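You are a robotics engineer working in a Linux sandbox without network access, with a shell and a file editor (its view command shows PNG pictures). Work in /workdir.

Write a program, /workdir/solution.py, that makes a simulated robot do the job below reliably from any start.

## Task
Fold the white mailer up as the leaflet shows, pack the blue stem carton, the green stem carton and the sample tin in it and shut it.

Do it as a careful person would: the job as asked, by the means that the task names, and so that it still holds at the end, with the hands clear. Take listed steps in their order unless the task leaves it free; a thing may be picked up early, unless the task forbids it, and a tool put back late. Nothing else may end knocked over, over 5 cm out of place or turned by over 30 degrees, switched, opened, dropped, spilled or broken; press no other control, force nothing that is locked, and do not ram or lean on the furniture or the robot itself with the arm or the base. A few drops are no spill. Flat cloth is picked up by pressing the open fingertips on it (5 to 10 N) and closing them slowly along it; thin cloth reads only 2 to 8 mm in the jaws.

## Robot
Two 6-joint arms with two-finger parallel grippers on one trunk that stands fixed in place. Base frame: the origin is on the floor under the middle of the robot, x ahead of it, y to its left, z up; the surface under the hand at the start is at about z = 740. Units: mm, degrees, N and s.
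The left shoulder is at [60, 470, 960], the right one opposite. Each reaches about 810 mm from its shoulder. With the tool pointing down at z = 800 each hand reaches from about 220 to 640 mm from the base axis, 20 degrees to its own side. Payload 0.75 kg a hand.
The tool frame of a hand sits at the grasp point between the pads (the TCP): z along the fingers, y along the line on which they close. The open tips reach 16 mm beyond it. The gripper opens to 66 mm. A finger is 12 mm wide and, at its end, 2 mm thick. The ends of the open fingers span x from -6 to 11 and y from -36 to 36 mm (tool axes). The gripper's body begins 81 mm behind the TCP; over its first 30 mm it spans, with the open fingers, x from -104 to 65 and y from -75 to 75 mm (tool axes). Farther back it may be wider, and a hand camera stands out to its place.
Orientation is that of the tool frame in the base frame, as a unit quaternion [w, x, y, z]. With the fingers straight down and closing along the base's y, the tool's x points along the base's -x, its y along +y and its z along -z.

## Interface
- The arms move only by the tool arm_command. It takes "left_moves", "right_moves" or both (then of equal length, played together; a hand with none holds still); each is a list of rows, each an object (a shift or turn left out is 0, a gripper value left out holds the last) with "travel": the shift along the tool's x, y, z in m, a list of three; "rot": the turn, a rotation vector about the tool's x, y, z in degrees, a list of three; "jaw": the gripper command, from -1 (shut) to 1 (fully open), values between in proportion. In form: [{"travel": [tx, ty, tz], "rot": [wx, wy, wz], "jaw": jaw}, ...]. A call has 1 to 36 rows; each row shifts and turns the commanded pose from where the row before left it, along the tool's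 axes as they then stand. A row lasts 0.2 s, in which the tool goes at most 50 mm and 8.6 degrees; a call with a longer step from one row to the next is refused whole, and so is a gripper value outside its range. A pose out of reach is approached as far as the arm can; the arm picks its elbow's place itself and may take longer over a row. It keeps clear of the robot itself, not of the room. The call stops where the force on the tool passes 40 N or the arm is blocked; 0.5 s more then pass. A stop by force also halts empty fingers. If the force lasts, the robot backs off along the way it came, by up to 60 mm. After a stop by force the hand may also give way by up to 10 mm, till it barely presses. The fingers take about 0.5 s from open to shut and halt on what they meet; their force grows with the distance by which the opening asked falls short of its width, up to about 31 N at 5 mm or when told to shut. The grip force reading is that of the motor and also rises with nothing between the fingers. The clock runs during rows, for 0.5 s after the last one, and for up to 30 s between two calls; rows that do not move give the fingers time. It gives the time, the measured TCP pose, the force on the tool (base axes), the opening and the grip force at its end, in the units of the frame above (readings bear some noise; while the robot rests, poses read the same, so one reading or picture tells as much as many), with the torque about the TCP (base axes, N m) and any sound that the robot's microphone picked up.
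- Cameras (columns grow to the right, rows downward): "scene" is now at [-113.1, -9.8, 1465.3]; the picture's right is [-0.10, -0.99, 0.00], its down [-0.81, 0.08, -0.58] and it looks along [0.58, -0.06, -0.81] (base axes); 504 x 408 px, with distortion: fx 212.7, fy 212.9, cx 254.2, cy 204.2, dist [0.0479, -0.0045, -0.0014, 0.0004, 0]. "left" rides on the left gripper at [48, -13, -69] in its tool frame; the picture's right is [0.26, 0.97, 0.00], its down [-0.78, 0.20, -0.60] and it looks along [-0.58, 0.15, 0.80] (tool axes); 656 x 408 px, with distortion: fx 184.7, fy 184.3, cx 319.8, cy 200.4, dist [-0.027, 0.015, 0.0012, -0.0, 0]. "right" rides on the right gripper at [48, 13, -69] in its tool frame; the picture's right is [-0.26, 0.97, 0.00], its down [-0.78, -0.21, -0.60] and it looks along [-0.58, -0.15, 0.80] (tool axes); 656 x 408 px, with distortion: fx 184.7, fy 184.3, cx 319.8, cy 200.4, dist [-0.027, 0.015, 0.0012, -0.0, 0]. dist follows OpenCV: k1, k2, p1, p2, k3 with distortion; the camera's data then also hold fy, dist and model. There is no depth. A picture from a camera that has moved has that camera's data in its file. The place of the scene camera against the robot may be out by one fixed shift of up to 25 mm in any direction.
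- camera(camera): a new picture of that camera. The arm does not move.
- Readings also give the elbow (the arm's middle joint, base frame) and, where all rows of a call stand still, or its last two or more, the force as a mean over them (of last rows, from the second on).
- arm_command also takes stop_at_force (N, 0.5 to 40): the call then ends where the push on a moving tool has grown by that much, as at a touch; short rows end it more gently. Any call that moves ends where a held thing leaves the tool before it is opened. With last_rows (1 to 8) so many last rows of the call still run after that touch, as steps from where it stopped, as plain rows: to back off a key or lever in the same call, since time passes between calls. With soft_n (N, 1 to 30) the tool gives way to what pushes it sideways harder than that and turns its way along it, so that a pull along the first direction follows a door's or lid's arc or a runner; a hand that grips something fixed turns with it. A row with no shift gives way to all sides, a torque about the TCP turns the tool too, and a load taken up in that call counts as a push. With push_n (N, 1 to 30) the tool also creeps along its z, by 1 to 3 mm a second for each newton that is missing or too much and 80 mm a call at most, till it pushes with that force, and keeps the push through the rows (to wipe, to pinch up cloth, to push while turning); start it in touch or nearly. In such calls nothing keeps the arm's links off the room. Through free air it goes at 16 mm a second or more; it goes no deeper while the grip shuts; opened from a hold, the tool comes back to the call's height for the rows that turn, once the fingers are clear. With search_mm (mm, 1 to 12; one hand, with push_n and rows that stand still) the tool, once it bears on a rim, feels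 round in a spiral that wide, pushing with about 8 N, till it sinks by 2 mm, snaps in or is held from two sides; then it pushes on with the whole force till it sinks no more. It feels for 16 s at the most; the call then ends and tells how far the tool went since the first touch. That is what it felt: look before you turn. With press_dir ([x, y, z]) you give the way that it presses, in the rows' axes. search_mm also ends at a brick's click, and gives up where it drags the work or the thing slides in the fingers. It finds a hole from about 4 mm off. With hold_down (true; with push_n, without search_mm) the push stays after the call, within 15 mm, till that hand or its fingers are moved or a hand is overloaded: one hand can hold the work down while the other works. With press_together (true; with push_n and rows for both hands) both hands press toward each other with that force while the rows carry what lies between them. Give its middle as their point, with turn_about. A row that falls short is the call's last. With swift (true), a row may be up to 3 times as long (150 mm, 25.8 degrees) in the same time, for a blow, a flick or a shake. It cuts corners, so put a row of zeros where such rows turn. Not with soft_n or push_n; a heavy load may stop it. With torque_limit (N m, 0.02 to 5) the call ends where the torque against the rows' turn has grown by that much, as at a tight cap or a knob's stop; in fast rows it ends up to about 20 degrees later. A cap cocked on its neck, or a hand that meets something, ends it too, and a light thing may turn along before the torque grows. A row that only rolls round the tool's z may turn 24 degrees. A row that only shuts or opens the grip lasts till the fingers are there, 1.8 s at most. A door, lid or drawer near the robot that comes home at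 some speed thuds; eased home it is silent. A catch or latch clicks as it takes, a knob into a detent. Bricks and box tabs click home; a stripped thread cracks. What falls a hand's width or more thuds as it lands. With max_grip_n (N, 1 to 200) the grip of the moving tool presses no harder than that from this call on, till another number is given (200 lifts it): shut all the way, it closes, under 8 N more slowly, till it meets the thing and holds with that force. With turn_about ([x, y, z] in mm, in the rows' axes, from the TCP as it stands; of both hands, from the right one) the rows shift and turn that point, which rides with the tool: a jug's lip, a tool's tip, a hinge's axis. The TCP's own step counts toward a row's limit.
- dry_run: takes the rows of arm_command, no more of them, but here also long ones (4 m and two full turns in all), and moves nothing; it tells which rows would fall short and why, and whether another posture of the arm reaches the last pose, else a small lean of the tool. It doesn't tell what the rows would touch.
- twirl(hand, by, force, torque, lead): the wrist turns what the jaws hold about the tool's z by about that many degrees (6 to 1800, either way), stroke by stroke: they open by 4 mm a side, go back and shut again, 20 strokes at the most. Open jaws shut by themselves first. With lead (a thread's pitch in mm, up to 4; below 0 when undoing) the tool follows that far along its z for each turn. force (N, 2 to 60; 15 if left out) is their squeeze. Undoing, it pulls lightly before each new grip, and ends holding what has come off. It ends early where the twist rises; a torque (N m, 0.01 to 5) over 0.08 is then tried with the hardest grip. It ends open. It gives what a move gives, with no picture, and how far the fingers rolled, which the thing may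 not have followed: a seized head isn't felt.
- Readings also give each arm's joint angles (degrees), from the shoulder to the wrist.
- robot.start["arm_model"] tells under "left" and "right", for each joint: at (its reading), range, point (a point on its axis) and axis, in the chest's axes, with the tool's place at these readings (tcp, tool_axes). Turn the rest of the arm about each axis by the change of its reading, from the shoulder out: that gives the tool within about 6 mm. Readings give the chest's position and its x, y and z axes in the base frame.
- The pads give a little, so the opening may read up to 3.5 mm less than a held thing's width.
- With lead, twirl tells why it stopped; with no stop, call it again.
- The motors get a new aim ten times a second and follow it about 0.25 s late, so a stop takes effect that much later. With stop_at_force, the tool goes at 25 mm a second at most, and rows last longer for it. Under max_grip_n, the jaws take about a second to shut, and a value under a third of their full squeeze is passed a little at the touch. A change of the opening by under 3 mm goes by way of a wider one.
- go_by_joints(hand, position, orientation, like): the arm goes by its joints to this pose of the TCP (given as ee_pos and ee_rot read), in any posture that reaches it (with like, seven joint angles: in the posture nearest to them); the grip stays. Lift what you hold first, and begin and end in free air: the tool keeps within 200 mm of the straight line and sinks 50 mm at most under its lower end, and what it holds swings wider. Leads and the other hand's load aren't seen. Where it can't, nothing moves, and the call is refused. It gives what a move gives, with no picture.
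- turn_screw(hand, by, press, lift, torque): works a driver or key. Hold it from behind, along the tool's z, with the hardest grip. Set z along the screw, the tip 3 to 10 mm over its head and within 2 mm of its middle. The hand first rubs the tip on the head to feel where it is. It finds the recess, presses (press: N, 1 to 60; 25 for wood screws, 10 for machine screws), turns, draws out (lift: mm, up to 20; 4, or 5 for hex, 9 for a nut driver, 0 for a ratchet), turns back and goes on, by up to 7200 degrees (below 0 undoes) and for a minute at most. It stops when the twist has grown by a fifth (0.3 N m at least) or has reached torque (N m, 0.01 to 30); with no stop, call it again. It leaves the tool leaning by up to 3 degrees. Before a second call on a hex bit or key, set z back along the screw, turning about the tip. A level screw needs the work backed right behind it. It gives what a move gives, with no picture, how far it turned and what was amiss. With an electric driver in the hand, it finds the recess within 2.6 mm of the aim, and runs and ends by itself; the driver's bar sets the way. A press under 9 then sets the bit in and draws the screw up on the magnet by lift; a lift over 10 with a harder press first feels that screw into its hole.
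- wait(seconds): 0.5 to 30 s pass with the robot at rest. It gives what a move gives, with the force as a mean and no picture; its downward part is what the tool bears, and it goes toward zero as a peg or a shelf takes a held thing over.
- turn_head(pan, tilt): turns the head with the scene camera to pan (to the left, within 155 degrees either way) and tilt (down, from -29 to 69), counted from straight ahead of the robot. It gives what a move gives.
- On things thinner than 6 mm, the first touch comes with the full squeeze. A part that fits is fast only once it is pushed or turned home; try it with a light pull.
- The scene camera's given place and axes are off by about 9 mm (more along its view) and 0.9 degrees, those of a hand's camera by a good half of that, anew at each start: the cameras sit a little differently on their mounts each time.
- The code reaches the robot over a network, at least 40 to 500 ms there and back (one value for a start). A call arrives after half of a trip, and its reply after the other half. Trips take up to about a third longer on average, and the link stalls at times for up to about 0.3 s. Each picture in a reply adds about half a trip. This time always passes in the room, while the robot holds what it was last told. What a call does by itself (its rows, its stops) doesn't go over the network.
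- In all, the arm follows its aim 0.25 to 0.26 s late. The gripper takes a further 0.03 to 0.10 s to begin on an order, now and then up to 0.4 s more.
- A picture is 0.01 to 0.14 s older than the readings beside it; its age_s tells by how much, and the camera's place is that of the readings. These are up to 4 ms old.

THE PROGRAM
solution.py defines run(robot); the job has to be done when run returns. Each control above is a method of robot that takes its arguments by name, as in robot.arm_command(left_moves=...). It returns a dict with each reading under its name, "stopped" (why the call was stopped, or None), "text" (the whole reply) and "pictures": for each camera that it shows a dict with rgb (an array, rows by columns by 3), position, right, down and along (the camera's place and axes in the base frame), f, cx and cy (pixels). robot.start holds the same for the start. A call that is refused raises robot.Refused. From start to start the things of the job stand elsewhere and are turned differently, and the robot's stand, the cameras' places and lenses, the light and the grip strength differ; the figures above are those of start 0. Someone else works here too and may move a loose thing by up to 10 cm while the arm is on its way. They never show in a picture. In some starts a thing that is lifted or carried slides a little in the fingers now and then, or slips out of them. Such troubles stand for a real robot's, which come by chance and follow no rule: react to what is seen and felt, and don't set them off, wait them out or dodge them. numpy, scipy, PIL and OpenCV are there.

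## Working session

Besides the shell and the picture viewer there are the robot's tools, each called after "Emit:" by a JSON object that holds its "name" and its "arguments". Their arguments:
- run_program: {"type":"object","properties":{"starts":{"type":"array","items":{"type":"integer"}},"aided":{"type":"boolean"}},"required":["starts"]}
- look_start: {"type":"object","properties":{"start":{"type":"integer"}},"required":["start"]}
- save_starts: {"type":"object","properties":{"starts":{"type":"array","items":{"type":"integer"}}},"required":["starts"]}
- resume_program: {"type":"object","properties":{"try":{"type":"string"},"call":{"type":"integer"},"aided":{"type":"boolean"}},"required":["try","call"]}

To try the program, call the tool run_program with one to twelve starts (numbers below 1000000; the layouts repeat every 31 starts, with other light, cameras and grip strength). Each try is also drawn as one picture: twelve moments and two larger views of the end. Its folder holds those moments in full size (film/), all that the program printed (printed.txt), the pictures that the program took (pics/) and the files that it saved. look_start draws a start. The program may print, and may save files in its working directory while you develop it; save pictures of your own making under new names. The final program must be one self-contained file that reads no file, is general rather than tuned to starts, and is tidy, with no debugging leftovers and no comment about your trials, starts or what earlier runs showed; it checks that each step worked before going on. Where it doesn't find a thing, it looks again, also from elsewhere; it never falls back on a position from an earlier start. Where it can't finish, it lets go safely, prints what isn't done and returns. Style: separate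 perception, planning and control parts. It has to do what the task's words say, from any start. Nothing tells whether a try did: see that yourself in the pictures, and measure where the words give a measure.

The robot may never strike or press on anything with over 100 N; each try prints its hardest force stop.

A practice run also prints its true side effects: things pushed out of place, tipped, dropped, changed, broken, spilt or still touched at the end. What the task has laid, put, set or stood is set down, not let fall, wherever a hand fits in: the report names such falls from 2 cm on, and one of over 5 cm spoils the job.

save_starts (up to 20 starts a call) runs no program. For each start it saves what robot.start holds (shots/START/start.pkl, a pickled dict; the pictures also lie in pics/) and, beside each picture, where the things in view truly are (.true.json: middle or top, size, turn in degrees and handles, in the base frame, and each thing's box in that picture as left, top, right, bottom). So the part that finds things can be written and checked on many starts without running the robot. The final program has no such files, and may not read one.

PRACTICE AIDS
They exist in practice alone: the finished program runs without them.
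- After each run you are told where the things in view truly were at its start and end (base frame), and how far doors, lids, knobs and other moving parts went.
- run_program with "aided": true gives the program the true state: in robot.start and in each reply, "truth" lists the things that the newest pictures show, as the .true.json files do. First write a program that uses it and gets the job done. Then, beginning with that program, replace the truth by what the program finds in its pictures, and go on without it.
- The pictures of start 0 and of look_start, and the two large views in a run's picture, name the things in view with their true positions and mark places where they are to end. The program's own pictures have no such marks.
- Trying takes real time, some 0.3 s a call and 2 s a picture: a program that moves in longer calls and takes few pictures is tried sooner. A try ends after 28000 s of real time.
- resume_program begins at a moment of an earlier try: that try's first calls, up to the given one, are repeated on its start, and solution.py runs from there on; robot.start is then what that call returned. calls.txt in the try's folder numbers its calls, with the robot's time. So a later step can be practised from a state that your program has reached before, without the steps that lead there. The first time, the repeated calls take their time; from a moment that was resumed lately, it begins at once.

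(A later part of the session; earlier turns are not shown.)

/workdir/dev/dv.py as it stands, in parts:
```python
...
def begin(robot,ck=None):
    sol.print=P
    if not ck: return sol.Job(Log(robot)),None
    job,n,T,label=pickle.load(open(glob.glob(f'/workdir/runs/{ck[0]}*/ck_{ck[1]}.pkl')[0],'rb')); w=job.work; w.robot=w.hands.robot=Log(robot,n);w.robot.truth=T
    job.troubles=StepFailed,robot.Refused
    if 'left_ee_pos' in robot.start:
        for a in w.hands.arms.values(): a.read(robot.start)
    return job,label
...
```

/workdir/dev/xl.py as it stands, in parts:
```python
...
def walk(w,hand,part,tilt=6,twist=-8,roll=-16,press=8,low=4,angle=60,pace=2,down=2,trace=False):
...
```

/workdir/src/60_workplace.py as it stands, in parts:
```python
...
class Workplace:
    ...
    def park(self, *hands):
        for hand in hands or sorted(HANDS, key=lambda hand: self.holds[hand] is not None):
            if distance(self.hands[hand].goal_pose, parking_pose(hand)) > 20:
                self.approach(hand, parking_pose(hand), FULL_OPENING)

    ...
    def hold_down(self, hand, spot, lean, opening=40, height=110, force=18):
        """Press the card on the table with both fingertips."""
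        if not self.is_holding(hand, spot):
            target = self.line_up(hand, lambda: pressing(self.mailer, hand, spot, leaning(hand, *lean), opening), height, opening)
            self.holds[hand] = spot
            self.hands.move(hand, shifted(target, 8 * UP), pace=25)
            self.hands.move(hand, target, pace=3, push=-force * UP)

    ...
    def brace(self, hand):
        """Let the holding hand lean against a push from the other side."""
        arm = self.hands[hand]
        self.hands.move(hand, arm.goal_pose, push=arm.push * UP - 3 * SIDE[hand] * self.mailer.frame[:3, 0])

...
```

Emit:
{"name": "resume_program", "arguments": {"try": "068_start56", "call": 334, "aided": true}}

```text
start 56: the program ran to its end; ended at 814 s after 19 calls; force stops 0; side effects: stem mailer right roll is still touched; picture: runs/076_start56/film.png
truly, at the start (base frame, mm): white mailer middle [342.0, -164.0, 741.0], turned -62.0 degrees; blue stem carton middle [423.0, 106.0, 749.0], turned 28.0 degrees; white mailer inside top [345.0, -162.0, 743.0], turned -62.0 degrees; green stem carton middle [316.0, -405.0, 749.0], turned 17.0 degrees; sample tin middle [541.0, -327.0, 748.0], turned -107.0 degrees; white mailer left wall top middle [270.0, -27.0, 741.0], turned to 0.0 degrees (shut 90.0, open 0.0); white mailer left inner wall middle [254.0, 3.0, 741.0], turned to 0.0 degrees (shut 90.0, open 0.0); white mailer left outer wall middle [286.0, -58.0, 741.0], turned to -0.0 degrees (shut 90.0, open 0.0); white mailer left back ear middle [366.0, -29.0, 741.0], turned to 0.0 degrees (shut 90.0, open 0.0); white mailer left front ear middle [217.0, -107.0, 741.0], turned to -0.0 degrees (shut 90.0, open 0.0); white mailer left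 lid wing middle [445.0, 3.0, 741.0], turned to 0.0 degrees (shut 90.0, open 0.0); white mailer back wall middle [418.0, -124.0, 741.0], turned to -0.0 degrees (shut 90.0, open 0.0); white mailer front wall middle [266.0, -204.0, 741.0], turned to 0.0 degrees (shut 90.0, open 0.0); white mailer lid middle [492.0, -85.0, 741.0], turned to -0.0 degrees (shut 90.0, open 0.0); white mailer right front ear middle [318.0, -299.0, 741.0], turned to -0.0 degrees (shut 90.0, open 0.0); white mailer right inner wall middle [430.0, -332.0, 741.0], turned to 0.0 degrees (shut 90.0, open 0.0)
truly, at the end (base frame, mm): white mailer middle [390.0, -17.0, 741.0], turned -93.0 degrees; blue stem carton middle [563.0, 168.0, 749.0], turned 0.0 degrees; white mailer inside top [394.0, -17.0, 743.0], turned -93.0 degrees; green stem carton middle [316.0, -405.0, 749.0], turned 17.0 degrees; sample tin middle [541.0, -327.0, 748.0], turned -107.0 degrees; white mailer right wall top middle [386.0, -101.0, 805.0], turned to 80.5 degrees (shut 90.0, open 0.0); white mailer right inner wall middle [386.0, -98.0, 775.0], turned to 98.7 degrees (shut 90.0, open 0.0); white mailer right outer wall middle [386.0, -105.0, 773.0], turned to 90.4 degrees (shut 90.0, open 0.0); white mailer right back ear middle [418.0, -103.0, 773.0], turned to 90.0 degrees (shut 90.0, open 0.0); white mailer right lid wing middle [445.0, -120.0, 857.0], turned to 0.5 degrees (shut 90.0, open 0.0); white mailer left lid wing middle [455.0, 80.0, 857.0], turned to 0.8 degrees (shut 90.0, open 0.0); white mailer front wall middle [334.0, -14.0, 773.0], turned to 85.9 degrees (shut 90.0, open 0.0); white mailer left inner wall middle [399.0, 155.0, 798.0], turned to 0.8 degrees (shut 90.0, open 0.0); white mailer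 lid middle [450.0, -20.0, 857.0], turned to 0.8 degrees (shut 90.0, open 0.0); white mailer back wall middle [446.0, -20.0, 773.0], turned to 86.8 degrees (shut 90.0, open 0.0); white mailer left wall top middle [398.0, 127.0, 778.0], turned to 0.6 degrees (shut 90.0, open 0.0)
truly, parts that move: white mailer left wall top turns from 90 (shut) to 0 (open) degrees: 0 at the start, -0.1 to 11.1 on the way, 0.6 at the end; white mailer left inner wall turns from 90 (shut) to 0 (open) degrees: 0 at the start, 0 to 10.1 on the way, 0.8 at the end; white mailer left outer wall turns from 90 (shut) to 0 (open) degrees: -0 at the start, -0.1 to 71.3 on the way, 69.5 at the end; white mailer left back ear turns from 90 (shut) to 0 (open) degrees: 0 at the start, 0 to 85 on the way, 85 at the end; white mailer left front ear turns from 90 (shut) to 0 (open) degrees: -0 at the start, -0 to 96.9 on the way, 96.9 at the end; white mailer left lid wing turns from 90 (shut) to 0 (open) degrees: 0 at the start, 0 to 0.8 on the way, 0.8 at the end; white mailer back wall turns from 90 (shut) to 0 (open) degrees: -0 at the start, -0 to 86.8 on the way, 86.8 at the end; white mailer front wall turns from 90 (shut) to 0 (open) degrees: 0 at the start, 0 to 85.9 on the way, 85.9 at the end
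```

```bash
cd /workdir && ./o
```

```text
== /workdir/runs/076_start56
337 look 0.92 @388,-14,-91.9 err -2,2,0
     left tip [-196.4   -4.7    0.5] goal [-190.5   -4.6    1.9] F [-5.  2. 13.] w 47.20
       {}
     left tip [-196.2   -3.3    6.4] goal [-190.2   -3.2    9.6] F [-6. -4. -9.] w 46.60
       {Louter 2.1}
     left tip [-195.7   -0.6    6.6] goal [-190.1   -3.7    8.6] F [ 4. 11. -8.] w 46.80
       {Louter 2.5, Ltop 1.3, Linner 1.0}
     left tip [-195.7    3.8    8.2] goal [-190.1    2.4   10.4] F [ 4.  9. -6.] w 46.80
       {Louter 2.4, Ltop 1.3, Linner 1.1}
     left tip [-193.4    3.    20. ] goal [-189.     2.8   20.8] F [-14. -12.   4.] w 46.80
       {Louter 3.5, Ltop 6.3, Linner 5.9}
     left tip [-91.5   3.1 125.6] goal [-88.6   1.6 124.9] F [-14. -11.  -2.] w 45.80
       {Louter 71.3, Ltop 8.2, Linner 7.5}
TRIAL left outer {tilt 6.0, roll 16.0, twist 8.0, press 7.0, low 4.0} {Louter ?, Ltop 0.6, Linner 0.8}
353 look 0.88 @389,-15,-92.5 err -1,2,1 Louter 33
03:02:44
```

```bash
cd /workdir && cat > solution.py <<'E'
import sys; sys.path.insert(0,'/workdir/dev')
from xl import *
def run(robot):
    job,label=begin(robot,('068_start51',92)); w=job.work; H=w.hands
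    w.hold_down("left",(10,6),(37,0,180),force=17); w.brace("left")
    walk(w,'right','back ear',low=8,angle=44,press=8,trace=True)
    walk(w,'right','front ear',low=8,angle=44,press=8)
    w.park('right'); w.park('left')
    w.hold_down("right",(10,6),(37,0,180),force=17); w.brace("right")
    walk(w,'left','back ear',low=8,angle=44,press=10)
    walk(w,'left','front ear',low=9,angle=44,press=7)
E
```

```text
(no output)
```

Emit:
{"name": "resume_program", "arguments": {"try": "068_start51", "call": 92, "aided": true}}

```text
start 51: the program ran to its end; ended at 310 s after 65 calls; force stops 0; side effects: stem mailer is still touched; picture: runs/077_start51/film.png
truly, at the start (base frame, mm): white mailer middle [356.0, -157.0, 741.0], turned -98.0 degrees; blue stem carton middle [471.0, 147.0, 749.0], turned -23.0 degrees; white mailer inside top [360.0, -158.0, 743.0], turned -98.0 degrees; green stem carton middle [339.0, -438.0, 749.0], turned 26.0 degrees; sample tin middle [472.0, -399.0, 748.0], turned -89.0 degrees; white mailer left front ear middle [288.0, -37.0, 741.0], turned to -0.0 degrees (shut 90.0, open 0.0); white mailer left outer wall middle [373.0, -38.0, 741.0], turned to -0.0 degrees (shut 90.0, open 0.0); white mailer left wall top middle [378.0, -4.0, 741.0], turned to 0.0 degrees (shut 90.0, open 0.0); white mailer front wall middle [272.0, -145.0, 741.0], turned to 0.0 degrees (shut 90.0, open 0.0); white mailer left inner wall middle [383.0, 30.0, 741.0], turned to 0.0 degrees (shut 90.0, open 0.0); white mailer left back ear middle [455.0, -62.0, 741.0], turned to 0.0 degrees (shut 90.0, open 0.0); white mailer back wall middle [441.0, -169.0, 741.0], turned to -0.0 degrees (shut 90.0, open 0.0); white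 mailer right inner wall middle [329.0, -344.0, 741.0], turned to 0.0 degrees (shut 90.0, open 0.0); white mailer right front ear middle [257.0, -253.0, 741.0], turned to -0.0 degrees (shut 90.0, open 0.0); white mailer right wall top middle [334.0, -310.0, 741.0], turned to 0.0 degrees (shut 90.0, open 0.0); white mailer right outer wall middle [339.0, -276.0, 741.0], turned to -0.0 degrees (shut 90.0, open 0.0)
truly, at the end (base frame, mm): white mailer middle [386.0, -6.0, 741.0], turned -89.0 degrees; blue stem carton middle [555.0, 178.0, 749.0], turned 1.0 degrees; white mailer inside top [390.0, -6.0, 743.0], turned -89.0 degrees; green stem carton middle [339.0, -438.0, 749.0], turned 26.0 degrees; sample tin middle [472.0, -399.0, 748.0], turned -89.0 degrees; white mailer left front ear middle [301.0, 101.0, 751.0], turned to 23.0 degrees (shut 90.0, open 0.0); white mailer back wall middle [471.0, -5.0, 741.0], turned to 0.0 degrees (shut 90.0, open 0.0); white mailer front wall middle [301.0, -6.0, 742.0], turned to 0.0 degrees (shut 90.0, open 0.0); white mailer right outer wall middle [387.0, -126.0, 742.0], turned to 0.3 degrees (shut 90.0, open 0.0); white mailer left outer wall middle [385.0, 114.0, 742.0], turned to 0.1 degrees (shut 90.0, open 0.0); white mailer left wall top middle [384.0, 149.0, 742.0], turned to -0.0 degrees (shut 90.0, open 0.0); white mailer right front ear middle [303.0, -114.0, 750.0], turned to 20.5 degrees (shut 90.0, open 0.0); white mailer right wall top middle [387.0, -160.0, 742.0], turned to 0.1 degrees (shut 90.0, open 0.0); white mailer left inner wall middle [384.0, 184.0, 742.0], turned to 0.0 degrees (shut 90.0, open 0.0); white mailer left back ear middle [469.0, 103.0, 749.0], turned to 19.1 degrees (shut 90.0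, open 0.0); white mailer right inner wall middle [387.0, -195.0, 742.0], turned to -0.1 degrees (shut 90.0, open 0.0)
truly, parts that move: white mailer left front ear turns from 90 (shut) to 0 (open) degrees: -0 at the start, -0 to 50.1 on the way, 23 at the end; white mailer left outer wall turns from 90 (shut) to 0 (open) degrees: -0 at the start, -0 to 0.1 on the way, 0.1 at the end; white mailer left wall top turns from 90 (shut) to 0 (open) degrees: 0 at the start, 0 to 0 on the way, -0 at the end; white mailer front wall turns from 90 (shut) to 0 (open) degrees: 0 at the start, 0 to 0.2 on the way, 0 at the end; white mailer left inner wall turns from 90 (shut) to 0 (open) degrees: 0 at the start, 0 to 0 on the way, 0 at the end; white mailer left back ear turns from 90 (shut) to 0 (open) degrees: 0 at the start, 0 to 45.6 on the way, 19.1 at the end; white mailer back wall turns from 90 (shut) to 0 (open) degrees: -0 at the start, -0 to 0.1 on the way, 0 at the end; white mailer right inner wall turns from 90 (shut) to 0 (open) degrees: 0 at the start, -0.1 to 0 on the way, -0.1 at the end
```

```bash
cd /workdir && ./o
```

```text
== /workdir/runs/077_start51
96 look 0.99 @384,-10,-90.0 err 2,-4,-1
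     right tip [113.6  79.2   0.7] goal [105.6  79.6   1.8] F [10. -8. 15.] w 46.70
       {}
     right tip [114.2  79.4   4.1] goal [105.2  78.1   6.6] F [-5. 12. -6.] w 45.60
       {Rbe 3.3}
     right tip [113.5  81.2   2.7] goal [105.2  78.6   5.7] F [ 17. -19.   4.] w 45.90
       {Rbe 5.1}
     right tip [112.9  76.1   4.5] goal [105.2  72.7   7.3] F [ 15. -15.   2.] w 45.10
       {Rbe 5.0}
     right tip [112.2  76.3   9.5] goal [104.7  72.3  10.6] F [-9. 18. -6.] w 45.40
       {Rbe 12.1}
     right tip [100.6  77.1  31.7] goal [94.4 73.6 30.5] F [ 3.  1. -6.] w 44.80
       {Rbe 43.2}
TRIAL right back ear {tilt 6.0, roll -16.0, twist -8.0, press 8.0, low 8.0} {Rbe 17.2}
113 look 0.96 @386,-12,-89.1 err 1,-5,-1 Rbe 17
     right tip [112.5 -73.7   0.6] goal [105.6 -70.4   1.9] F [10. -4. 16.] w 46.40
       {}
     right tip [ 96.4 -74.7  31.9] goal [ 94.4 -76.6  30.5] F [ 3. -1. -7.] w 44.30
       {Rfe 49.2}
TRIAL right front ear {tilt 6.0, roll -16.0, twist -8.0, press 8.0, low 8.0} {Rfe 20.5}
123 look 0.95 @387,-12,-89.2 err 2,-4,-1 Rfe 21
133 look 0.99 @385,-11,-89.2 err 1,-5,-1
     left tip [-113.2   81.1    1.3] goal [-105.6   79.6    2. ] F [-6. -1. 14.] w 42.90
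       {}
     left tip [-99.   77.9  33.4] goal [-95.   73.6  29. ] F [-9. -6. -4.] w 40.80
       {Lbe 45.6}
TRIAL left back ear {tilt 6.0, roll -16.0, twist -8.0, press 10.0, low 8.0} {Lbe 19.1}
146 look 0.95 @387,-12,-90.2 err 1,-6,-0 Lbe 19
     left tip [-112.6  -72.4    1.2] goal [-105.6  -70.4    2. ] F [-8. -2. 17.] w 48.30
       {}
     left tip [-95.9 -74.8  33.4] goal [-94.2 -76.6  31.4] F [-2.  1. -6.] w 45.90
       {Lfe 50.1}
TRIAL left front ear {tilt 6.0, roll -16.0, twist -8.0, press 7.0, low 9.0} {Lfe 23.0}
157 look 0.97 @387,-11,-90.3 err 1,-5,-1 Lfe 22
03:05:51
```

```bash
cd /workdir && grep -n "edge_path\|\.axis" src/*.py; sed -n 1,90p src/50_plan.py; cat src/55_folds.py
```

```text
src/10_card.py:21:        self.pivot, self.axis = np.r_[pivot, 0.0], np.r_[axis, 0.0]
src/10_card.py:93:            rotation = turn(panel.axis * self[name])
src/30_vision.py:239:        axes = np.array([frames[name][:3, :3] @ PANELS[name].axis for name in CREASES])
src/50_plan.py:83:    way = np.cross(frames[crease][:3, :3] @ hinge.axis, apply(frames[name], (*spot, 0)) - apply(frames[crease], hinge.pivot))
src/50_plan.py:84:    return way / (way @ way) * CREASE_STRENGTH * np.ptp(hinge.outline @ hinge.axis[:2])
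src/50_plan.py:91:def edge_path(mailer, name, spot, rotation, angles, press, opening):
src/50_plan.py:93:    outward = np.cross(UP, PANELS[name].axis)
src/60_workplace.py:241:            return edge_path(self.mailer, name, spot, leaning(hand, 12.4, 0, 270), angles, press, opening)
# ======================================================================
# Planning
# ======================================================================


def attitude(along, camera_side):
    """The hand's rotation with the fingers along one direction and its camera toward another."""
    z = unit(along)
    y = unit(np.cross(z, camera_side))
    return np.c_[np.cross(y, z), y, z]


def parking_pose(hand):
    return pose((330, -SIDE[hand] * 400, TABLE_Z + 240), attitude(-UP, -X_AXIS))


def gap_to_stand(points):
    return np.maximum(points[:, 0] - STAND_X, points[:, 2] - STAND_Z).min()


def survey_poses(model, mailer, count=9):
    """Poses from which a hand's camera sees the flat blank, chosen to reveal the arm's errors."""
    middle = apply(mailer.frame, (0, 40, 0))
    outward = unit((middle - model.shoulder) * (1, 1, 0))
    sideways = np.cross(UP, outward)
    random = np.random.default_rng(0)
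    options = []
    for _ in range(3000):
        lean, sway, twist, ahead, aside, height = random.uniform((-.4, -.8, -170, -130, -130, 70),
                                                                 (1.1, .8, 170, 100, 130, 160))
        rotation = attitude(lean * outward + sway * sideways - UP, -outward) @ turn(UP * twist)
        target = pose(middle + ahead * outward + aside * sideways + height * UP, rotation)
        camera = target @ model.camera_mount
        sight = camera[:3, :3] @ unit((0, -0.25, 1))
        if sight[2] > -0.7 or sight @ unit(middle - camera[:3, 3]) < 0.93:
            continue
        joints = model.posture(target)
        if (joints is not None and model.margin(joints) > 8 and joints[4] > 20 and joints[2] > -58
                and gap_to_stand(apply(target, hand_shape(FULL_OPENING)[0])) > 55):
            effects = [difference(model.camera(joints, errors), camera)
                       for errors in model.errors + np.diag(ArmModel.ERROR_SPREAD) * 0.1]
            options.append((target, joints, np.array(effects) * 10 / np.repeat((0.5, 0.15), 3)))
        if len(options) == 80:
            break
    information, chosen = np.eye(len(ArmModel.ERROR_SPREAD)), []
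    for _ in range(min(count, len(options))):
        gains = [np.linalg.slogdet(information + effects @ effects.T)[1] for _, _, effects in options]
        chosen.append(options.pop(int(np.argmax(gains))))
        information = information + chosen[-1][2] @ chosen[-1][2].T
    return [target for target, joints, _ in sorted(chosen, key=lambda option: option[1][5])]


def for_hand(hand, frame):
    """A pose in the mailer's frame that was laid out for the right hand, for either hand."""
    return frame if hand == "right" else np.diag((-1.0, 1, 1, 1)) @ frame @ np.diag((1.0, -1, 1, 1))


def stance(hand, along, camera_side):
    """A hand's rotation in the mailer's frame, given as for the right hand."""
    return for_hand(hand, pose(rotation=attitude(along, camera_side)))[:3, :3]


@functools.cache
def finger_points(opening):
    """Points along the edges of both fingers, in the hand's frame."""
    return np.concatenate([filled(block, 20) for block in finger_blocks(opening)])


def touching(mailer, name, spot, rotation, face=-1, opening=0.0):
    """The hand's pose with the shut fingers, or one open one, against a panel's outer (-1) or inner face."""
    panel_frame = mailer.panel_frames()[name]
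    rotation, normal = mailer.frame[:3, :3] @ rotation, panel_frame[:3, 2] * face
    hand = fingertip_at(apply(panel_frame, (*spot, 0)), rotation, opening, normal)
    points = finger_points(opening)
    points = apply(inverse(panel_frame) @ hand, points[points[:, 1] * (rotation[:, 1] @ normal) * opening >= 0])
    depth = (-face * points[PANELS[name].outside_by(points) < 0, 2]).max()
    return shifted(hand, normal * (depth + HALF_THICK))


def folding_force(mailer, crease, name, spot):
    """The force at a spot of a panel that bends a crease on."""
    frames, hinge = mailer.panel_frames(), PANELS[crease]
    way = np.cross(frames[crease][:3, :3] @ hinge.axis, apply(frames[name], (*spot, 0)) - apply(frames[crease], hinge.pivot))
    return way / (way @ way) * CREASE_STRENGTH * np.ptp(hinge.outline @ hinge.axis[:2])


def angles_between(first, last, step=5.0):
    return np.linspace(first, last, int(abs(last - first) / step) + 2)


# ======================================================================
# Planning: the folds
# ======================================================================
# Spots, leans and headings are given as for the right hand.

WAY = {"front": -1, "back": 1}


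class Stroke:
    """The way of shut fingers that push a panel round its crease.

    Tables give, against the panel's angle, the spot that is touched, the hand's lean, the
    share of the folding force that the arm aims ahead for, and how other creases give way.
    """

    def __init__(self, mailer, hand, name, spots, leans, effort, giving=(), face=-1):
        self.mailer, self.hand, self.name, self.face = mailer, hand, name, face
        self.spots, self.leans, self.effort, self.giving = spots, leans, effort, dict(giving)

    def spot(self, angle):
        return blend(self.spots, angle) * (SIDE[self.hand], 1)

    def state(self, angle):
        return self.mailer.changed({self.name: angle, **{name: blend(table, angle) for name, table in self.giving.items()}})

    def pose(self, angle):
        return touching(self.state(angle), self.name, self.spot(angle), leaning(self.hand, *blend(self.leans, angle)), self.face)

    def force(self, angle):
        return -self.face * blend(self.effort, angle) * folding_force(self.state(angle), self.name, self.name, self.spot(angle))


def wall_stroke(mailer, wall):
    if wall == "back":
        return Stroke(mailer, "right", wall, {0: (10, 110)}, {0: (22, 20, 180)}, {0: 1})
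    return Stroke(mailer, "right", wall, {0: (-42, -108)}, {0: (12, -50, 180)}, {60: 0, 100: 1, 135: 1.2, 150: 1.3})


def ear_stroke(mailer, hand, wall):
    name = f"{hand} {wall} ear"
    leans = {"back": {0: (50, 5, 152), 90: (48, -6, 160), 148: (46, -17, 155)},
             "front": {0: (38, 10, 170), 90: (42, -5, 185), 148: (25, 0, 180)}}[wall]
    giving = {wall: {min(mailer[name], 20): mailer[wall], 40: 93, 90: 89, 148: 80} if mailer[name] < 40 else {0: mailer[wall]}}
    # The fingers climb on a front ear, which keeps its lower edge from jamming on the floor.
    spots = {"back": {0: (123, 80)}, "front": {-15: (124, -69), 70: (123, -82), 110: (123, -80)}}[wall]
    return Stroke(mailer, hand, name, spots, leans, {0: 0, 140: 1.4}, giving)


def wing_stroke(mailer, hand):
    name = f"{hand} wing"
    sway = {0: 0, 15: 9, 60: 6, 90: 0, 140: -7} if mailer[name] < 30 else {mailer[name]: 0, 140: -7}
    return Stroke(mailer, hand, name, {0: (118, 160)}, {0: (55, 28, 180), 90: (55, 10, 180), 148: (58, 0, 180)},
                  {0: 0, 40: 1}, {"lid": {angle: mailer["lid"] + by for angle, by in sway.items()}})


def lid_back_stroke(mailer, hand):
    return Stroke(mailer, hand, "lid", {0: (55, 200)}, {-65: (36, -60, 300), 0: (42, -90, 320)}, {-15: 1, 0: 0}, face=1)


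def lid_down_stroke(mailer, hand):
    return Stroke(mailer, hand, "lid", {0: (26, 210)}, {0: (62, 19, 270), 60: (25, 10, 270)}, {0: 0, 10: 1})


def wall_angle(mailer, wall, hand_pose):
    """The angle at which a wall stands when the fingertips bear on its outer face."""
    _, y, z = (inverse(mailer.frame) @ hand_pose)[:3, 3]
    return bearing((WAY[wall] * y - FLOOR_Y, z)) + 2.7


def viewpoint(mailer, hand):
    """A hand's pose from which its camera sees the walls or, once the tuck flap is creased, the lid."""
    if mailer["tuck"] > 40:
        return mailer.frame @ pose((SIDE[hand] * 180, -55, 145), leaning(hand, 60, 14, 180))
    height = 110 if not 40 < mailer[f"{hand} outer"] < 80 else 150
    return mailer.frame @ pose((SIDE[hand] * 190, 0, height), leaning(hand, 35, 0, 180))


WEDGE_STANCE = attitude((-1.45, 0, -1), -Y_AXIS)
WEDGE_Y = {"front": -109, "back": 103}


def wedging(mailer, x, y, z):
    """The right hand's pose with the tip of its lower finger at a point, ready to slide under the card."""
    return mailer.frame @ fingertip_at(np.array((x, y, z), float), WEDGE_STANCE, FULL_OPENING, -UP)


def prying(mailer, wall, angle, x):
    """The right hand's pose with its lower finger behind a rising wall."""
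    rotation = turn(X_AXIS * WAY[wall] * 0.6 * max(0, angle - 15)) @ WEDGE_STANCE
    return touching(mailer.changed({wall: angle}), wall, (x, WEDGE_Y[wall]), rotation, opening=FULL_OPENING)


def laying_back_wall(mailer):
    """Poses that hook the right hand behind the lid and lay it over with the back wall, and their pushes."""
    def hook(back, gap=13):
        frame = mailer.changed({"back": back, "lid": mailer["lid"] + (back - first) / 5}).panel_frames()["tuck"]
        rotation = mailer.frame[:3, :3] @ leaning("right", *blend({40: (58, HOME["yaw"] - mailer["yaw"] - 26), 90: (32, 0)}, back))
        return pose(apply(frame, (48, 279.2, -HALF_THICK)) + 36 * rotation[:, 2] + gap * mailer.frame[:3, 1], rotation)

    first = mailer["back"]
    path = [hook(first, 26)] + [hook(back) for back in angles_between(first, max(first, 90), 15)]
    path += [touching(mailer.changed({"back": back, "lid": lid}), name, (10, y), leaning("right", 22, 20))
             for back, lid, name, y in ((115, 8, "tuck", 234), (124, 8, "lid", 204), (134, 6, "lid", 164),
                                        (141, 3, "lid", 129), (143, 0, "back", 110))]
    return path, np.outer([0] * (len(path) - 4) + [1, 2, 4, 6], -UP)


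def righting(mailer, hand, wall, angle, gap=0.0):
    """A hand's pose with its fingertips behind a wall that leans outward, or behind the lid on it."""
    name, spot, lean = {"front": ("front", (55, -110, -5.5), (30, 0, 180)), "back": ("lid", (62, 215, -9.5), (42, 10, 180))}[wall]
    point = apply(mailer.changed({wall: angle}).panel_frames()[name], np.multiply(spot, (SIDE[hand], 1, 1)) - gap * UP)
    return pose(point, mailer.frame[:3, :3] @ leaning(hand, *lean))


def with_side(mailer, hand, outer, hem):
    return mailer.changed({f"{hand} outer": outer, f"{hand} top": hem / 2, f"{hand} inner": hem / 2})


def rolling(mailer, hand, outer, hem):
    """Pose and opening with one fingertip on the inner wall and the other behind the outer wall."""
    frame = inverse(mailer.frame) @ with_side(mailer, hand, outer, hem).panel_frames()[f"{hand} inner"]
    tip = apply(frame, (SIDE[hand] * 204, -7, -HALF_THICK - np.interp(hem, (0, 90), (2, 1))))
    tilt = np.interp(hem, (100, 170), (22, 0))
    span = (FLOOR_X + HALF_THICK + WALL * np.cos(outer * RAD) - abs(tip[0])) / np.cos(tilt * RAD)
    opening = FULL_OPENING if hem < 90 else min(FULL_OPENING, span)
    rotation = turn(X_AXIS * 11) @ leaning(hand, tilt, 0, np.interp(outer, (45, 90), (65, 90)))
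    return mailer.frame @ fingertip_at(tip, rotation, opening, -SIDE[hand] * X_AXIS), opening


def rolling_force(mailer, hand, hem):
    inner = f"{hand} inner"
    return folding_force(with_side(mailer, hand, 90, hem), inner, inner, (SIDE[hand] * 204, 0)) * (1 if hem <= 90 else UP)


def hooking_side(mailer, hand, outer, gap):
    """A hand's pose with its inner finger outside the free edge of a side that stands half up."""
    outward = SIDE[hand] * mailer.frame[:3, 0]
    edge = apply(mailer.changed({f"{hand} outer": outer}).panel_frames()[f"{hand} inner"], (SIDE[hand] * 220, 0, -HALF_THICK))
    rotation = rolling(mailer, hand, outer, 0)[0][:3, :3] @ turn(SIDE[hand] * UP * np.interp(outer, (30, 60), (15, 0)))
    return fingertip_at(edge + gap * outward - 22 * UP, rotation, FULL_OPENING, -outward)


def clamping_side(mailer, hand, x, tilt):
    """A hand's pose with its fingertips low down on both faces of a rolled side wall."""
    return mailer.frame @ pose((SIDE[hand] * x, -7, 6), turn(X_AXIS * 11) @ leaning(hand, tilt, 0, 90))


# Spot, lean and opening of a hand on top of a finished side wall.
ON_SIDE_WALL = (81.5, -18), (28, 0, 180), 48
BEFORE_WING = (81, -24), (36, 5, 180), 36
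BESIDE_LID = (84, 0), (42, 0, 270), 0
STEEP_ON_SIDE = (84, -24), (25, 0, 90), 0


def pressing_side(mailer, hand, hold):
    spot, lean, opening = hold
    return shifted(pressing(mailer, hand, spot, leaning(hand, *lean), opening), (WALL - 0.5) * UP)


def astride_front(mailer, hand, height):
    """A hand's pose with its fingertips on both sides of the front wall; higher up it leans away from the lid."""
    rotation = turn(X_AXIS * min(16, 0.45 * height)) @ leaning(hand, 18, 0, 180)
    y = -FLOOR_Y - height * np.cos(mailer["front"] * RAD) + min(3, height / 10)
    return shifted(pressing(mailer, hand, (-12, y), rotation, 0), height * UP)


def pinching_tuck(mailer, hand, lid, tuck, depth=30):
    """A hand's pose with the tuck flap between its fingers, which reach in from the side."""
    frame = mailer.changed({"lid": lid, "tuck": tuck}).panel_frames()["tuck"]
    return frame @ pose((SIDE[hand] * (72 - depth), 260, 0), attitude(-SIDE[hand] * X_AXIS, Y_AXIS))


# Angles of the lid and the tuck flap, the finger's depth on the flap, and the hand's tilt.
TUCKING = (50, 95, 34, 14), (51, 108, 34, 16), (52, 117, 34, 18), (58, 115, 33, 20), (63, 111, 30, 22), (68, 106, 25, 22)
LID_PRESS_OPENING = 50.0


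def straddling(mailer, hand, lid, tuck, depth, tilt):
    """Pose, opening and push with one fingertip on the lid and the other that far down the tuck flap."""
    state = mailer.changed({"lid": lid, "tuck": tuck})
    frames, spot = state.panel_frames(), (SIDE[hand] * 20, PANELS["tuck"].pivot[1] + depth)
    rotation = mailer.frame[:3, :3] @ leaning(hand, tilt, -90, 180)
    across, normal = mailer.frame[:3, :3] @ turn(X_AXIS * tilt) @ Y_AXIS, frames["lid"][:3, 2]
    tip = apply(frames["tuck"], (*spot, -HALF_THICK))
    opening = (apply(frames["lid"], (0, 200, -HALF_THICK)) - tip) @ normal / (across @ normal)
    push = (0.7 * folding_force(state, "tuck", "tuck", spot)
            + np.clip((lid - 50) / 20, 0, 1) * folding_force(state, "lid", "lid", (0, 175)))
    return pose(tip + across * opening / 2, rotation), opening, push


def pressing_lid(mailer, hand, angle):
    """A hand's pose with its rear finger on the lid and the other in front of the mailer."""
    y, tilt = blend({72: (190, 18), 80: (203, 14), 86: (205, 10)}, angle)
    return touching(mailer.changed({"lid": angle}), "lid", (SIDE[hand] * 20, y), leaning(hand, tilt, -90, 180),
                    opening=LID_PRESS_OPENING)
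```

```bash
cd /workdir && cat src/30_vision.py
```

```text
# ======================================================================
# Perception: pictures, and the mailer's edges in them
# ======================================================================

EDGE_SPACING = 3.5


def reported_camera(picture):
    left, _, right = np.linalg.svd(np.c_[picture["right"], picture["down"], picture["along"]])
    return pose(picture["position"], left @ right)


def slopes_of(image, blur):
    """The image's gradient, with strong edges levelled off."""
    slopes = np.array([gaussian_filter(image, blur, order=order) for order in ((0, 1), (1, 0))]) * blur
    return slopes / (np.hypot(*slopes) + 0.04)


class View:
    """A picture with its camera's place and a mask of what the robot hides."""

    def __init__(self, picture, camera, spread):
        self.rgb = np.asarray(picture["rgb"])
        self.shade = np.log(gaussian_filter(self.rgb.mean(2), 0.6) + 40)
        self.focal = np.array([picture["f"], picture.get("fy", picture["f"])])
        self.centre = np.array([picture["cx"], picture["cy"]])
        self.distortion = np.array(picture.get("dist", np.zeros(5)), float)
        self.camera, self.reported = camera, reported_camera(picture)
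        self.spread = np.repeat(spread, 3).astype(float)
        self.robot_depth = np.full(self.shade.shape, np.inf, np.float32)
        self.filtered = {}

    def slopes(self, blur):
        if ("slopes", blur) not in self.filtered:
            self.filtered["slopes", blur] = slopes_of(self.shade, blur)
        return self.filtered["slopes", blur]

    def brownness(self, blur):
        """From 0 to 1: how much browner than its surroundings each pixel is."""
        if ("brown", blur) not in self.filtered:
            red, _, blue = np.moveaxis(self.rgb + 15.0, 2, 0)
            tint = gaussian_filter(np.log(red / blue), 0.8 * blur)
            around = cv2.medianBlur(np.clip(tint * 200 + 100, 0, 255).astype(np.uint8), 31) / 200 - 0.5
            self.filtered["brown", blur] = np.clip((tint - around - 0.02) / 0.2, 0, 1)
        return self.filtered["brown", blur]

    def with_shade(self, shade):
        other = copy.copy(self)
        other.shade, other.filtered = shade, {}
        return other

    def pixels(self, points, camera=None):
        local = apply(inverse(self.camera if camera is None else camera), points)
        depth = np.maximum(local[..., 2], np.hypot(local[..., 0], local[..., 1]) / 2.6 + 1e-6)
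        x, y = local[..., 0] / depth, local[..., 1] / depth
        k1, k2, p1, p2, k3 = self.distortion
        r2 = x * x + y * y
        radial = 1 + r2 * (k1 + r2 * (k2 + r2 * k3))
        return np.stack([x * radial + 2 * p1 * x * y + p2 * (r2 + 2 * x * x),
                         y * radial + 2 * p2 * x * y + p1 * (r2 + 2 * y * y)], -1) * self.focal + self.centre

    def hide(self, blocks, margin=3):
        """Note convex blocks of the robot that may stand in front of things."""
        share = np.linspace(0, 1, 9)[:, None, None, None]
        for block in blocks:
            points = (share * block[:, None] + (1 - share) * block[None]).reshape(-1, 3)
            local = apply(inverse(self.camera), points)
            ahead = local[:, 2] > 1
            if ahead.sum() < 3:
                continue
            hull = cv2.convexHull(np.round(self.pixels(points[ahead])).astype(np.int32))
            cover = cv2.fillConvexPoly(np.zeros(self.shade.shape, np.uint8), hull, 1)
            cover = cv2.polylines(cover, [hull], True, 1, 2 * margin) > 0
            self.robot_depth[cover] = np.minimum(self.robot_depth[cover], np.linalg.norm(local[ahead], axis=1).min())

    def shows(self, points, camera=None):
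        """Which points lie in the picture and not behind the robot."""
        camera = self.camera if camera is None else camera
        column, row = np.moveaxis(np.round(self.pixels(points, camera)).astype(int), -1, 0)
        height, width = self.shade.shape
        inside = (column > 2) & (column < width - 3) & (row > 2) & (row < height - 3)
        depth = self.robot_depth[row.clip(0, height - 1), column.clip(0, width - 1)]
        return inside & (np.linalg.norm(points - camera[:3, 3], axis=-1) < depth)

    def across(self, points, along, outward, camera=None):
        """Pixels of edge points, and the edges' outward normals in the picture."""
        pixels = self.pixels(points, camera)
        normals = unit(self.pixels(points + along, camera) - pixels)[:, ::-1] * (1, -1)
        flip = np.sign(((self.pixels(points + outward, camera) - pixels) * normals).sum(1))
        return pixels, normals * flip[:, None]


def sample(image, pixels):
    return map_coordinates(image, [pixels[..., 1], pixels[..., 0]], order=1, mode="nearest")


def outline_samples(outline, spacing):
    """Points along a closed anticlockwise outline, with their tangents and outward normals."""
    points, tangents = [], []
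    for start, end in zip(outline, np.roll(outline, -1, 0)):
        count = max(1, round(np.linalg.norm(end - start) / spacing))
        points += [start + (end - start) * (index + 0.5) / count for index in range(count)]
        tangents += [unit(end - start)] * count
    points, tangents = (np.pad(np.array(part), ((0, 0), (0, 1))) for part in (points, tangents))
    return points, tangents, np.cross(tangents, UP)


class CardEdges:
    """Sample points on the cut edges and creases of all panels."""

    def __init__(self):
        parts, names = [], list(PANELS)
        for index, (name, panel) in enumerate(PANELS.items()):
            for outline in [panel.outline] + (SLOTS if name == "floor" else []):
                points, along, outward = outline_samples(outline, EDGE_SPACING)
                neighbour = np.full(len(points), -1)
                for key, other in PANELS.items():
                    if key == panel.parent or other.parent == name:
                        neighbour[other.outside_by(points + 0.5 * outward) < 0] = names.index(key)
                parts.append((points, along, outward, neighbour, np.full(len(points), index)))
        self.points, self.along, self.outward, self.neighbour, self.panel = map(np.concatenate, zip(*parts))
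        self.moved_by = np.zeros((len(PANELS), len(CREASES)), bool)
        for index, name in enumerate(PANELS):
            while name != "floor":
                self.moved_by[index, CREASES.index(name)] = True
                name = PANELS[name].parent

    def panels_moved_by(self, creases):
        return self.moved_by[:, [CREASES.index(name) for name in creases]].any(1)


EDGES = CardEdges()
ALL_PANELS = np.ones(len(PANELS), bool)


def card_on_rays(frames, eye, points, own_panels):
    """Which points have another panel in front of them, and which have one behind them."""
    before, behind = np.zeros((2, len(points)), bool)
    for index, (name, frame) in enumerate(frames.items()):
        start, ends = (eye - frame[:3, 3]) @ frame[:3, :3], (points - frame[:3, 3]) @ frame[:3, :3]
        share = start[2] / (start[2] - ends[:, 2] + 1e-9)
        hit = PANELS[name].outside_by(start + (ends - start) * share[:, None]) < np.where(share < 1, 1.0, -1.0)
        hit &= (share > 0) & (own_panels != index).all(0)
        before |= hit & (share < 1)
        behind |= hit & (share >= 1)
    return before, behind


class Contours:
    """The edge samples of some panels that a camera should see.

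    A cut edge shows as a dark brown band, so the picture grows darker from
    the panel's face onto the band, and from any card behind onto it too.
    """

    def __init__(self, frames, view, camera, panels=ALL_PANELS):
        eye, stack = camera[:3, 3], np.array(list(frames.values()))
        own = stack[EDGES.panel]
        along, outward, middle = (np.einsum("nij,nj->ni", own[:, :3, :3], part)
                                  for part in (EDGES.along, EDGES.outward, EDGES.points))
        middle = middle + own[:, :3, 3]
        sight = unit(eye - middle)
        face = own[:, :3, 2] * np.sign(dot(sight, own[:, :3, 2]))[:, None]
        cut = EDGES.neighbour < 0
        corner = ~cut & (dot(sight, own[:, :3, 2]) < 0) & (dot(sight, stack[EDGES.neighbour, :3, 2]) > 0)
        band = cut * dot(sight, outward) * 2 * HALF_THICK * view.focal[0] / np.linalg.norm(eye - middle, axis=1)
        near = np.flatnonzero(panels[EDGES.panel] & ((cut | corner) & (dot(sight, face) > 0.12) | (band > 1.5)))
        index = np.r_[near, np.flatnonzero(panels[EDGES.panel] & (band > 1.5) & (middle[:, 2] > TABLE_Z + 8))]
        side = np.where(np.arange(len(index)) < len(near), 1, -1)[:, None]
        bulge = np.where(corner[:, None], unit(face + outward - sight * dot(sight, face + outward)[:, None]), face)
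        points = middle[index] + side * HALF_THICK * bulge[index]
        outward = side * (outward - face * (band > 0)[:, None])[index]
        hidden, on_card = card_on_rays(frames, eye, points, np.array([EDGES.panel[index], EDGES.neighbour[index]]))
        from_face = (side[:, 0] > 0) & (dot(sight, face) > 0.12)[index]
        darker = np.where(from_face, (band[index] > 0.7) | ~on_card & (face[index, 2] > 0.8), on_card)
        keep = ~hidden & view.shows(points, camera)
        self.view, self.camera = view, camera
        self.panel, self.points, self.darker = EDGES.panel[index[keep]], points[keep], darker[keep]
        self.pixels, self.normals = view.across(self.points, along[index[keep]], outward[keep], camera)
        lengths = np.linalg.norm(view.pixels(self.points + along[index[keep]] * EDGE_SPACING, camera) - self.pixels, axis=1)
        self.weights = np.clip(lengths / 3, 0, 1) * np.where(darker | ~on_card, 1, 0.4)[keep]
        self.bands = middle[index[keep & (side[:, 0] < 0)]]

    def support(self, blur, motions=np.eye(4)[None]):
        """How well the picture bears the contours out, after each of some rigid motions."""
        def moved(points):
            return self.view.pixels(points @ motions[:, :3, :3].transpose(0, 2, 1) + motions[:, None, :3, 3], self.camera)

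        slopes = np.stack([sample(slope, moved(self.points)) for slope in self.view.slopes(blur)], -1)
        drop, skew = -dot(slopes, self.normals), np.abs(dot(slopes, self.normals[:, ::-1] * (1, -1)))
        evidence = np.maximum(drop, -np.where(self.darker, 0.4, 0.7) * drop) - 0.4 * skew - 0.25
        brown = np.sqrt(sample(self.view.brownness(blur), moved(self.bands))) - 0.4
        return evidence @ self.weights + 1.5 * brown.sum(1)


def find_steps(view, pixels, normals, reach, darker=True):
    """Along each normal, the offset and strength of the best step in brightness."""
    pitch = 0.25 if reach < 5 else 0.5
    offsets = np.arange(-reach - 1, reach + 1.01, pitch)
    profiles = np.exp(sample(view.shade, pixels[:, None] + normals[:, None] * offsets[:, None]))
    slopes = -gaussian_filter1d(profiles, 0.5 / pitch, axis=1, order=1, mode="nearest") / pitch
    slopes = np.where(np.reshape(darker, (-1, 1)), slopes, np.abs(slopes)) / profiles.max(1, keepdims=True)
    peaks = np.zeros_like(slopes)
    peaks[:, 1:-1] = slopes[:, 1:-1] * (slopes[:, 1:-1] >= np.maximum(slopes[:, :-2], slopes[:, 2:]))
    best = (np.sqrt(peaks.clip(0, 0.12)) * np.exp(-0.4 * (offsets / reach) ** 2)).argmax(1)
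    return offsets[best], peaks[np.arange(len(best)), best]


def pull_on_points(view, camera, points, normals):
    """How far each pixel moves along its normal when its point moves along x, y and z."""
    pixels = view.pixels(points, camera)
    return np.stack([dot(view.pixels(points + 0.1 * axis, camera) - pixels, normals) * 10 for axis in np.eye(3)], 1)


class Fit:
    """The mailer's model, and the cameras' places, drawn onto the edges in some views."""

    def __init__(self, views, guess, spread, reaches=(10, 7, 5, 3, 2, 2), panels=ALL_PANELS):
        self.views, self.mailer, self.panels = views, Mailer(guess), panels
        self.margins = {}
        self.camera_steps = np.zeros((len(views), 6))
        self.guess = np.array([guess[name] for name in FREEDOMS])
        spreads = [[spread.get(name, 1e-3) for name in FREEDOMS]] + [view.spread for view in views]
        self.prior = np.concatenate(spreads) ** -2.0
        for reach in reaches:
            self.improve(reach)

    @property
    def cameras(self):
        return [nudged(view.camera, step) for view, step in zip(self.views, self.camera_steps)]

    def improve(self, reach):
        count = len(FREEDOMS)
        values = np.array([self.mailer[name] for name in FREEDOMS])
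        self.information = np.diag(self.prior)
        gradient = -self.prior * np.r_[values - self.guess, self.camera_steps.ravel()]
        frames = self.mailer.panel_frames()
        pivots = np.array([apply(frames[name], PANELS[name].pivot) for name in CREASES])
        axes = np.array([frames[name][:3, :3] @ PANELS[name].axis for name in CREASES])
        self.expected, self.found = np.zeros((2, len(PANELS)))
        for number, (view, camera) in enumerate(zip(self.views, self.cameras)):
            seen = Contours(frames, view, camera, self.panels)
            if len(seen.points) == 0:
                continue
            offsets, strength = find_steps(view, seen.pixels, seen.normals, reach, seen.darker)
            pull = pull_on_points(view, camera, seen.points, seen.normals)
            rows = np.zeros((len(pull), len(self.prior)))
            rows[:, :6] = np.c_[pull, np.cross(seen.points - frames["floor"][:3, 3], pull)]
            swing = np.einsum("nkj,nj->nk", np.cross(axes, seen.points[:, None] - pivots), pull)
            rows[:, 6:count] = swing * EDGES.moved_by[seen.panel]
            rows[:, 3:count] *= RAD
            first = count + 6 * number
            rows[:, first:first + 6] = -np.c_[pull, np.cross(seen.points - camera[:3, 3], pull) * RAD]
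            scale = max(0.5, reach / 3)
            weights = seen.weights * np.clip(strength / 0.05, 0, 1) / (1 + (offsets / scale) ** 2) ** 2 / (2 * scale) ** 2
            self.information += rows.T @ (rows * weights[:, None])
            gradient += rows.T @ (weights * offsets)
            self.expected += np.bincount(seen.panel, seen.weights, len(PANELS))
            self.found += np.bincount(seen.panel, seen.weights * (strength > 0.02) * (np.abs(offsets) < 1.3), len(PANELS))
        step = np.linalg.solve(self.information, gradient)
        self.mailer = Mailer(zip(FREEDOMS, values + step[:count]))
        self.camera_steps += step[count:].reshape(-1, 6)

    @property
    def agreement(self):
        """The share of the edges in view that lie where the model has them."""
        return self.found.sum() / max(self.expected.sum(), 1)

    def confirms(self, name):
        """Whether the edges that a crease moves were seen where the model has them."""
        moved = EDGES.panels_moved_by([name])
        return self.found[moved].sum() > max(8, 0.55 * self.expected[moved].sum()) and self.margins.get(name, np.inf) > 2

    def doubts(self):
        """The creases of the panels that should show but do not."""
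        return [name for name, found, expected in zip(CREASES, self.found[1:], self.expected[1:]) if found < 0.5 * (expected - 8)]


def best_place(views, guess, panels, shifts, turns):
    """The mailer after the shift and turn on the table that the views bear out best."""
    steps = cuboid(shifts, shifts, turns)
    frame, contours = guess.frame, [Contours(guess.panel_frames(), view, view.camera, panels) for view in views]
    motions = np.array([nudged(frame, np.array([x, y, 0, 0, 0, yaw])) for x, y, yaw in steps]) @ inverse(frame)
    support = [sum(seen.support(2.0, part) for seen in contours) for part in np.array_split(motions, len(shifts))]
    x, y, yaw = steps[np.argmax(np.concatenate(support))]
    return guess.changed({"x": guess["x"] + x, "y": guess["y"] + y, "yaw": guess["yaw"] + yaw})


def search_mailer(view, guess, unknown):
    """Find the mailer in a view from afar after it has been moved."""
    known = ~EDGES.panels_moved_by(unknown)
    rough = best_place([view], guess, known, np.arange(-184, 185, 8), np.arange(-44, 45, 4))
    return best_place([view], rough, known, np.arange(-9, 10, 3), np.arange(-6, 7, 2))


def search_creases(fit, guess, ranges):
    """The mailer with the angles that the views bear out best, and by how much each beats its rivals."""
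    def scan(mailer, name, unknown):
        angles, panels = np.arange(*ranges[name], 1.5), ~EDGES.panels_moved_by(unknown)
        states = [mailer.changed({name: angle}) for angle in angles]
        support = [sum(Contours(frames, view, camera, panels).support(1.3)[0] for view, camera in zip(fit.views, cameras))
                   for frames in map(Mailer.panel_frames, states)]
        surprise = [sum(abs(state[each] - guess[each]) for each in ranges) / 20 for state in states]
        return angles, states, np.subtract(support, surprise)

    names, cameras = [name for name in CREASES if name in ranges], fit.cameras
    candidates, margins = [fit.mailer], {}
    for index, name in enumerate(names):
        peaks = []
        for mailer in candidates:
            _, states, merits = scan(mailer, name, names[index + 1:])
            peaks += [(merits[at], states[at]) for at in np.flatnonzero(merits == maximum_filter1d(merits, 7))]
        peaks.sort(key=lambda peak: -peak[0])
        candidates = [state for merit, state in peaks[:3] if merit > peaks[0][0] - 20]
    mailer = candidates[0]
    for name in names:
        angles, states, merits = scan(mailer, name, [])
        mailer = states[merits.argmax()]
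        margins[name] = merits.max() - merits[np.abs(angles - mailer[name]) > 8].max()
    return mailer, margins


def refit_mailer(views, guess, ranges):
    """Find the mailer again after it may have strayed; some creases may stand anywhere in a range."""
    def spreads(mailer):
        creases = {name: 3.0 if abs(mailer[name]) > 3 or name in ranges else 1.0 for name in CREASES}
        return {**creases, "x": 3.0, "y": 3.0, "yaw": 1.5}

    known = ~EDGES.panels_moved_by(ranges)
    placed = best_place(views, guess, known, np.linspace(-8, 8, 9), np.linspace(-5, 5, 9))
    mailer, margins = search_creases(Fit(views, placed, spreads(guess), (5, 3, 2), known), guess, ranges)
    fit = Fit(views, mailer, spreads(mailer), (3, 3, 2, 2))
    fit.margins = margins
    return fit


def find_flat_blank(view):
    """Search the whole table for the outline of the flat blank."""
    cell, half = 4.0, 75
    xs, ys = np.arange(-100, 950, cell), np.arange(-800, 650, cell)
    grid = np.stack([*np.meshgrid(xs, ys), np.full((len(ys), len(xs)), TABLE_Z)], -1)
    slopes = (slopes_of(sample(view.shade, view.pixels(grid)), 1.5) * view.shows(grid)).astype(np.float32)
    beside = EDGES.points + 5 * EDGES.outward
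    free = np.all([panel.outside_by(beside) > 0 for panel in PANELS.values()], 0)
    found = []
    for yaw in np.arange(-180, 180, 3.0):
        cells = np.round(EDGES.points[free] @ turn(UP * yaw).T / cell).astype(int) + half
        pattern = np.zeros((2, 2 * half + 1, 2 * half + 1), np.float32)
        pattern[:, cells[:, 1], cells[:, 0]] = -(EDGES.outward[free] @ turn(UP * yaw).T)[:, :2].T
        score = sum(cv2.matchTemplate(slope, part, cv2.TM_CCORR) for slope, part in zip(slopes, pattern))
        row, column = np.unravel_index(score.argmax(), score.shape)
        found.append((score.max() / np.hypot(*pattern).sum(), xs[column + half], ys[row + half], yaw))
    _, x, y, yaw = max(found)
    return Fit([view], Mailer({"x": x, "y": y, "yaw": yaw}), {"x": 50, "y": 50, "yaw": 10}, (5, 4, 3, 2, 2))


def locate_camera(view, mailer):
    """Find where a hand's camera truly is from the flat blank that it sees."""
    seen = Contours(mailer.panel_frames(), view, view.camera)
    points, normals = seen.points, seen.normals
    slopes = view.slopes(2.5) * np.isinf(view.robot_depth)
    angles = np.arange(-2.5 * view.spread[3], 2.51 * view.spread[3], 1.25)

    def score(step):
        pixels = view.pixels(points[::2], nudged(view.camera, step))
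        return -sum(sample(slope, pixels) @ normal for slope, normal in zip(slopes, normals[::2].T))

    view.camera = nudged(view.camera, max((np.r_[0, 0, 0, view.camera[:3, :3] @ lean]
                                           for lean in cuboid(angles, angles, (-6, -3, 0, 3, 6))), key=score))
    view.spread = np.repeat((20.0, 5.0), 3)
    return Fit([view], mailer, {}, (14, 10, 8, 6, 4, 3, 2, 2))


def locate_fingers(views, mount, opening):
    """Find a camera's place on its hand from the outline of the open fingertips."""
    near, far = np.array([4.85, 0, 0]), np.array([-4.85, 0, 0])
    edges = [(near, near + (7.2, 11.9, -30), (1, 1, 0.5)), (far, far + (-10.7, 2.8, -30), (-1, -1, 0)),
             (near, far, (0, -1, 1))]
    samples = [((start + (end - start) * share + (0, opening / 2, 0)) * (1, side, 1),
                unit(end - start) * (1, side, 1), np.multiply(outward, (1, side, 1)))
               for start, end, outward in edges for side in (-1, 1) for share in np.linspace(0.15, 0.85, 10)]
    points, along, outward = map(np.array, zip(*samples))
    view = views[0].with_shade(np.percentile([other.shade for other in views], 80, axis=0))
    slopes = view.slopes(2.0)
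    _, normals = view.across(points, along, -outward, mount)
    shifts = cuboid(*[np.arange(-15, 15.1, 1.0)] * 3)
    pixels = view.pixels(points - shifts[:, None], mount)
    scores = -sum(sample(slope, pixels) @ normal for slope, normal in zip(slopes, normals.T))
    step = np.r_[shifts[scores.argmax()], 0, 0, 0]
    prior = np.repeat((20.0, 1.0), 3) ** -2
    for reach in (4, 3, 2, 2):
        camera = nudged(mount, step)
        pixels, normals = view.across(points, along, -outward, camera)
        offsets, strength = find_steps(view, pixels, normals, reach)
        pull = pull_on_points(view, camera, points, normals)
        rows = -np.c_[pull, np.cross(points - camera[:3, 3], pull) * RAD]
        weights = np.clip(strength / 0.05, 0, 1) / (1 + offsets ** 2) ** 2
        information = rows.T @ (rows * weights[:, None]) + np.diag(prior)
        step += np.linalg.solve(information, rows.T @ (weights * offsets) - prior * step)
    return nudged(mount, step), information


class Calibration:
    """Learns both arms' errors from where their cameras were found to be."""

    def __init__(self, models, mailer):
        self.models, self.mailer, self.first_guess = models, mailer, mailer
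        self.sightings, self.mounts = [], {}

    @staticmethod
    def weight(information, floor):
        covariance = np.linalg.inv(information) + np.diag(np.repeat(floor, 3) ** 2)
        return np.linalg.cholesky(np.linalg.inv(covariance)).T

    def add_sighting(self, hand, joints, fit):
        on_blank = inverse(fit.mailer.frame) @ fit.cameras[0]
        self.sightings.append((hand, joints, on_blank, self.weight(fit.information[-6:, -6:], (0.3, 0.08))))

    def add_mount(self, hand, mount, information):
        self.mounts[hand] = mount, self.weight(information, (0.1, 0.02))

    def unpack(self, values):
        place = {name: self.first_guess[name] + value for name, value in zip(("x", "y", "yaw"), values)}
        return self.first_guess.changed(place), dict(zip(HANDS, values[3:].reshape(2, -1)))

    def misfit(self, values):
        mailer, errors = self.unpack(values)
        frame = mailer.frame
        parts = [values[:3] / (20, 20, 3)] + [errors[hand] / ArmModel.ERROR_SPREAD for hand in HANDS]
        parts += [weight @ difference(self.models[hand].mount(errors[hand]), mount)
                  for hand, (mount, weight) in self.mounts.items()]
        parts += [weight @ difference(self.models[hand].camera(joints, errors[hand]), frame @ on_blank)
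                  for hand, joints, on_blank, weight in self.sightings]
        return np.concatenate(parts)

    def solve(self):
        """Update the arms' models and the blank's place; give each sighting's misfit."""
        place = [self.mailer[name] - self.first_guess[name] for name in ("x", "y", "yaw")]
        values = np.concatenate([place] + [self.models[hand].errors for hand in HANDS])
        for tolerance in (np.inf, 6, 3):
            misfit = self.misfit(values)
            rows = np.array([self.misfit(values + 0.01 * axis) - misfit for axis in np.eye(len(values))]).T * 100
            weights = 1 / np.sqrt(1 + (misfit / tolerance) ** 2)
            values -= np.linalg.lstsq(rows * weights[:, None], misfit * weights, rcond=None)[0]
        self.mailer, errors = self.unpack(values)
        for hand in HANDS:
            self.models[hand].errors = errors[hand]
        return np.sqrt((self.misfit(values)[-6 * len(self.sightings):].reshape(-1, 6) ** 2).mean(1))
```

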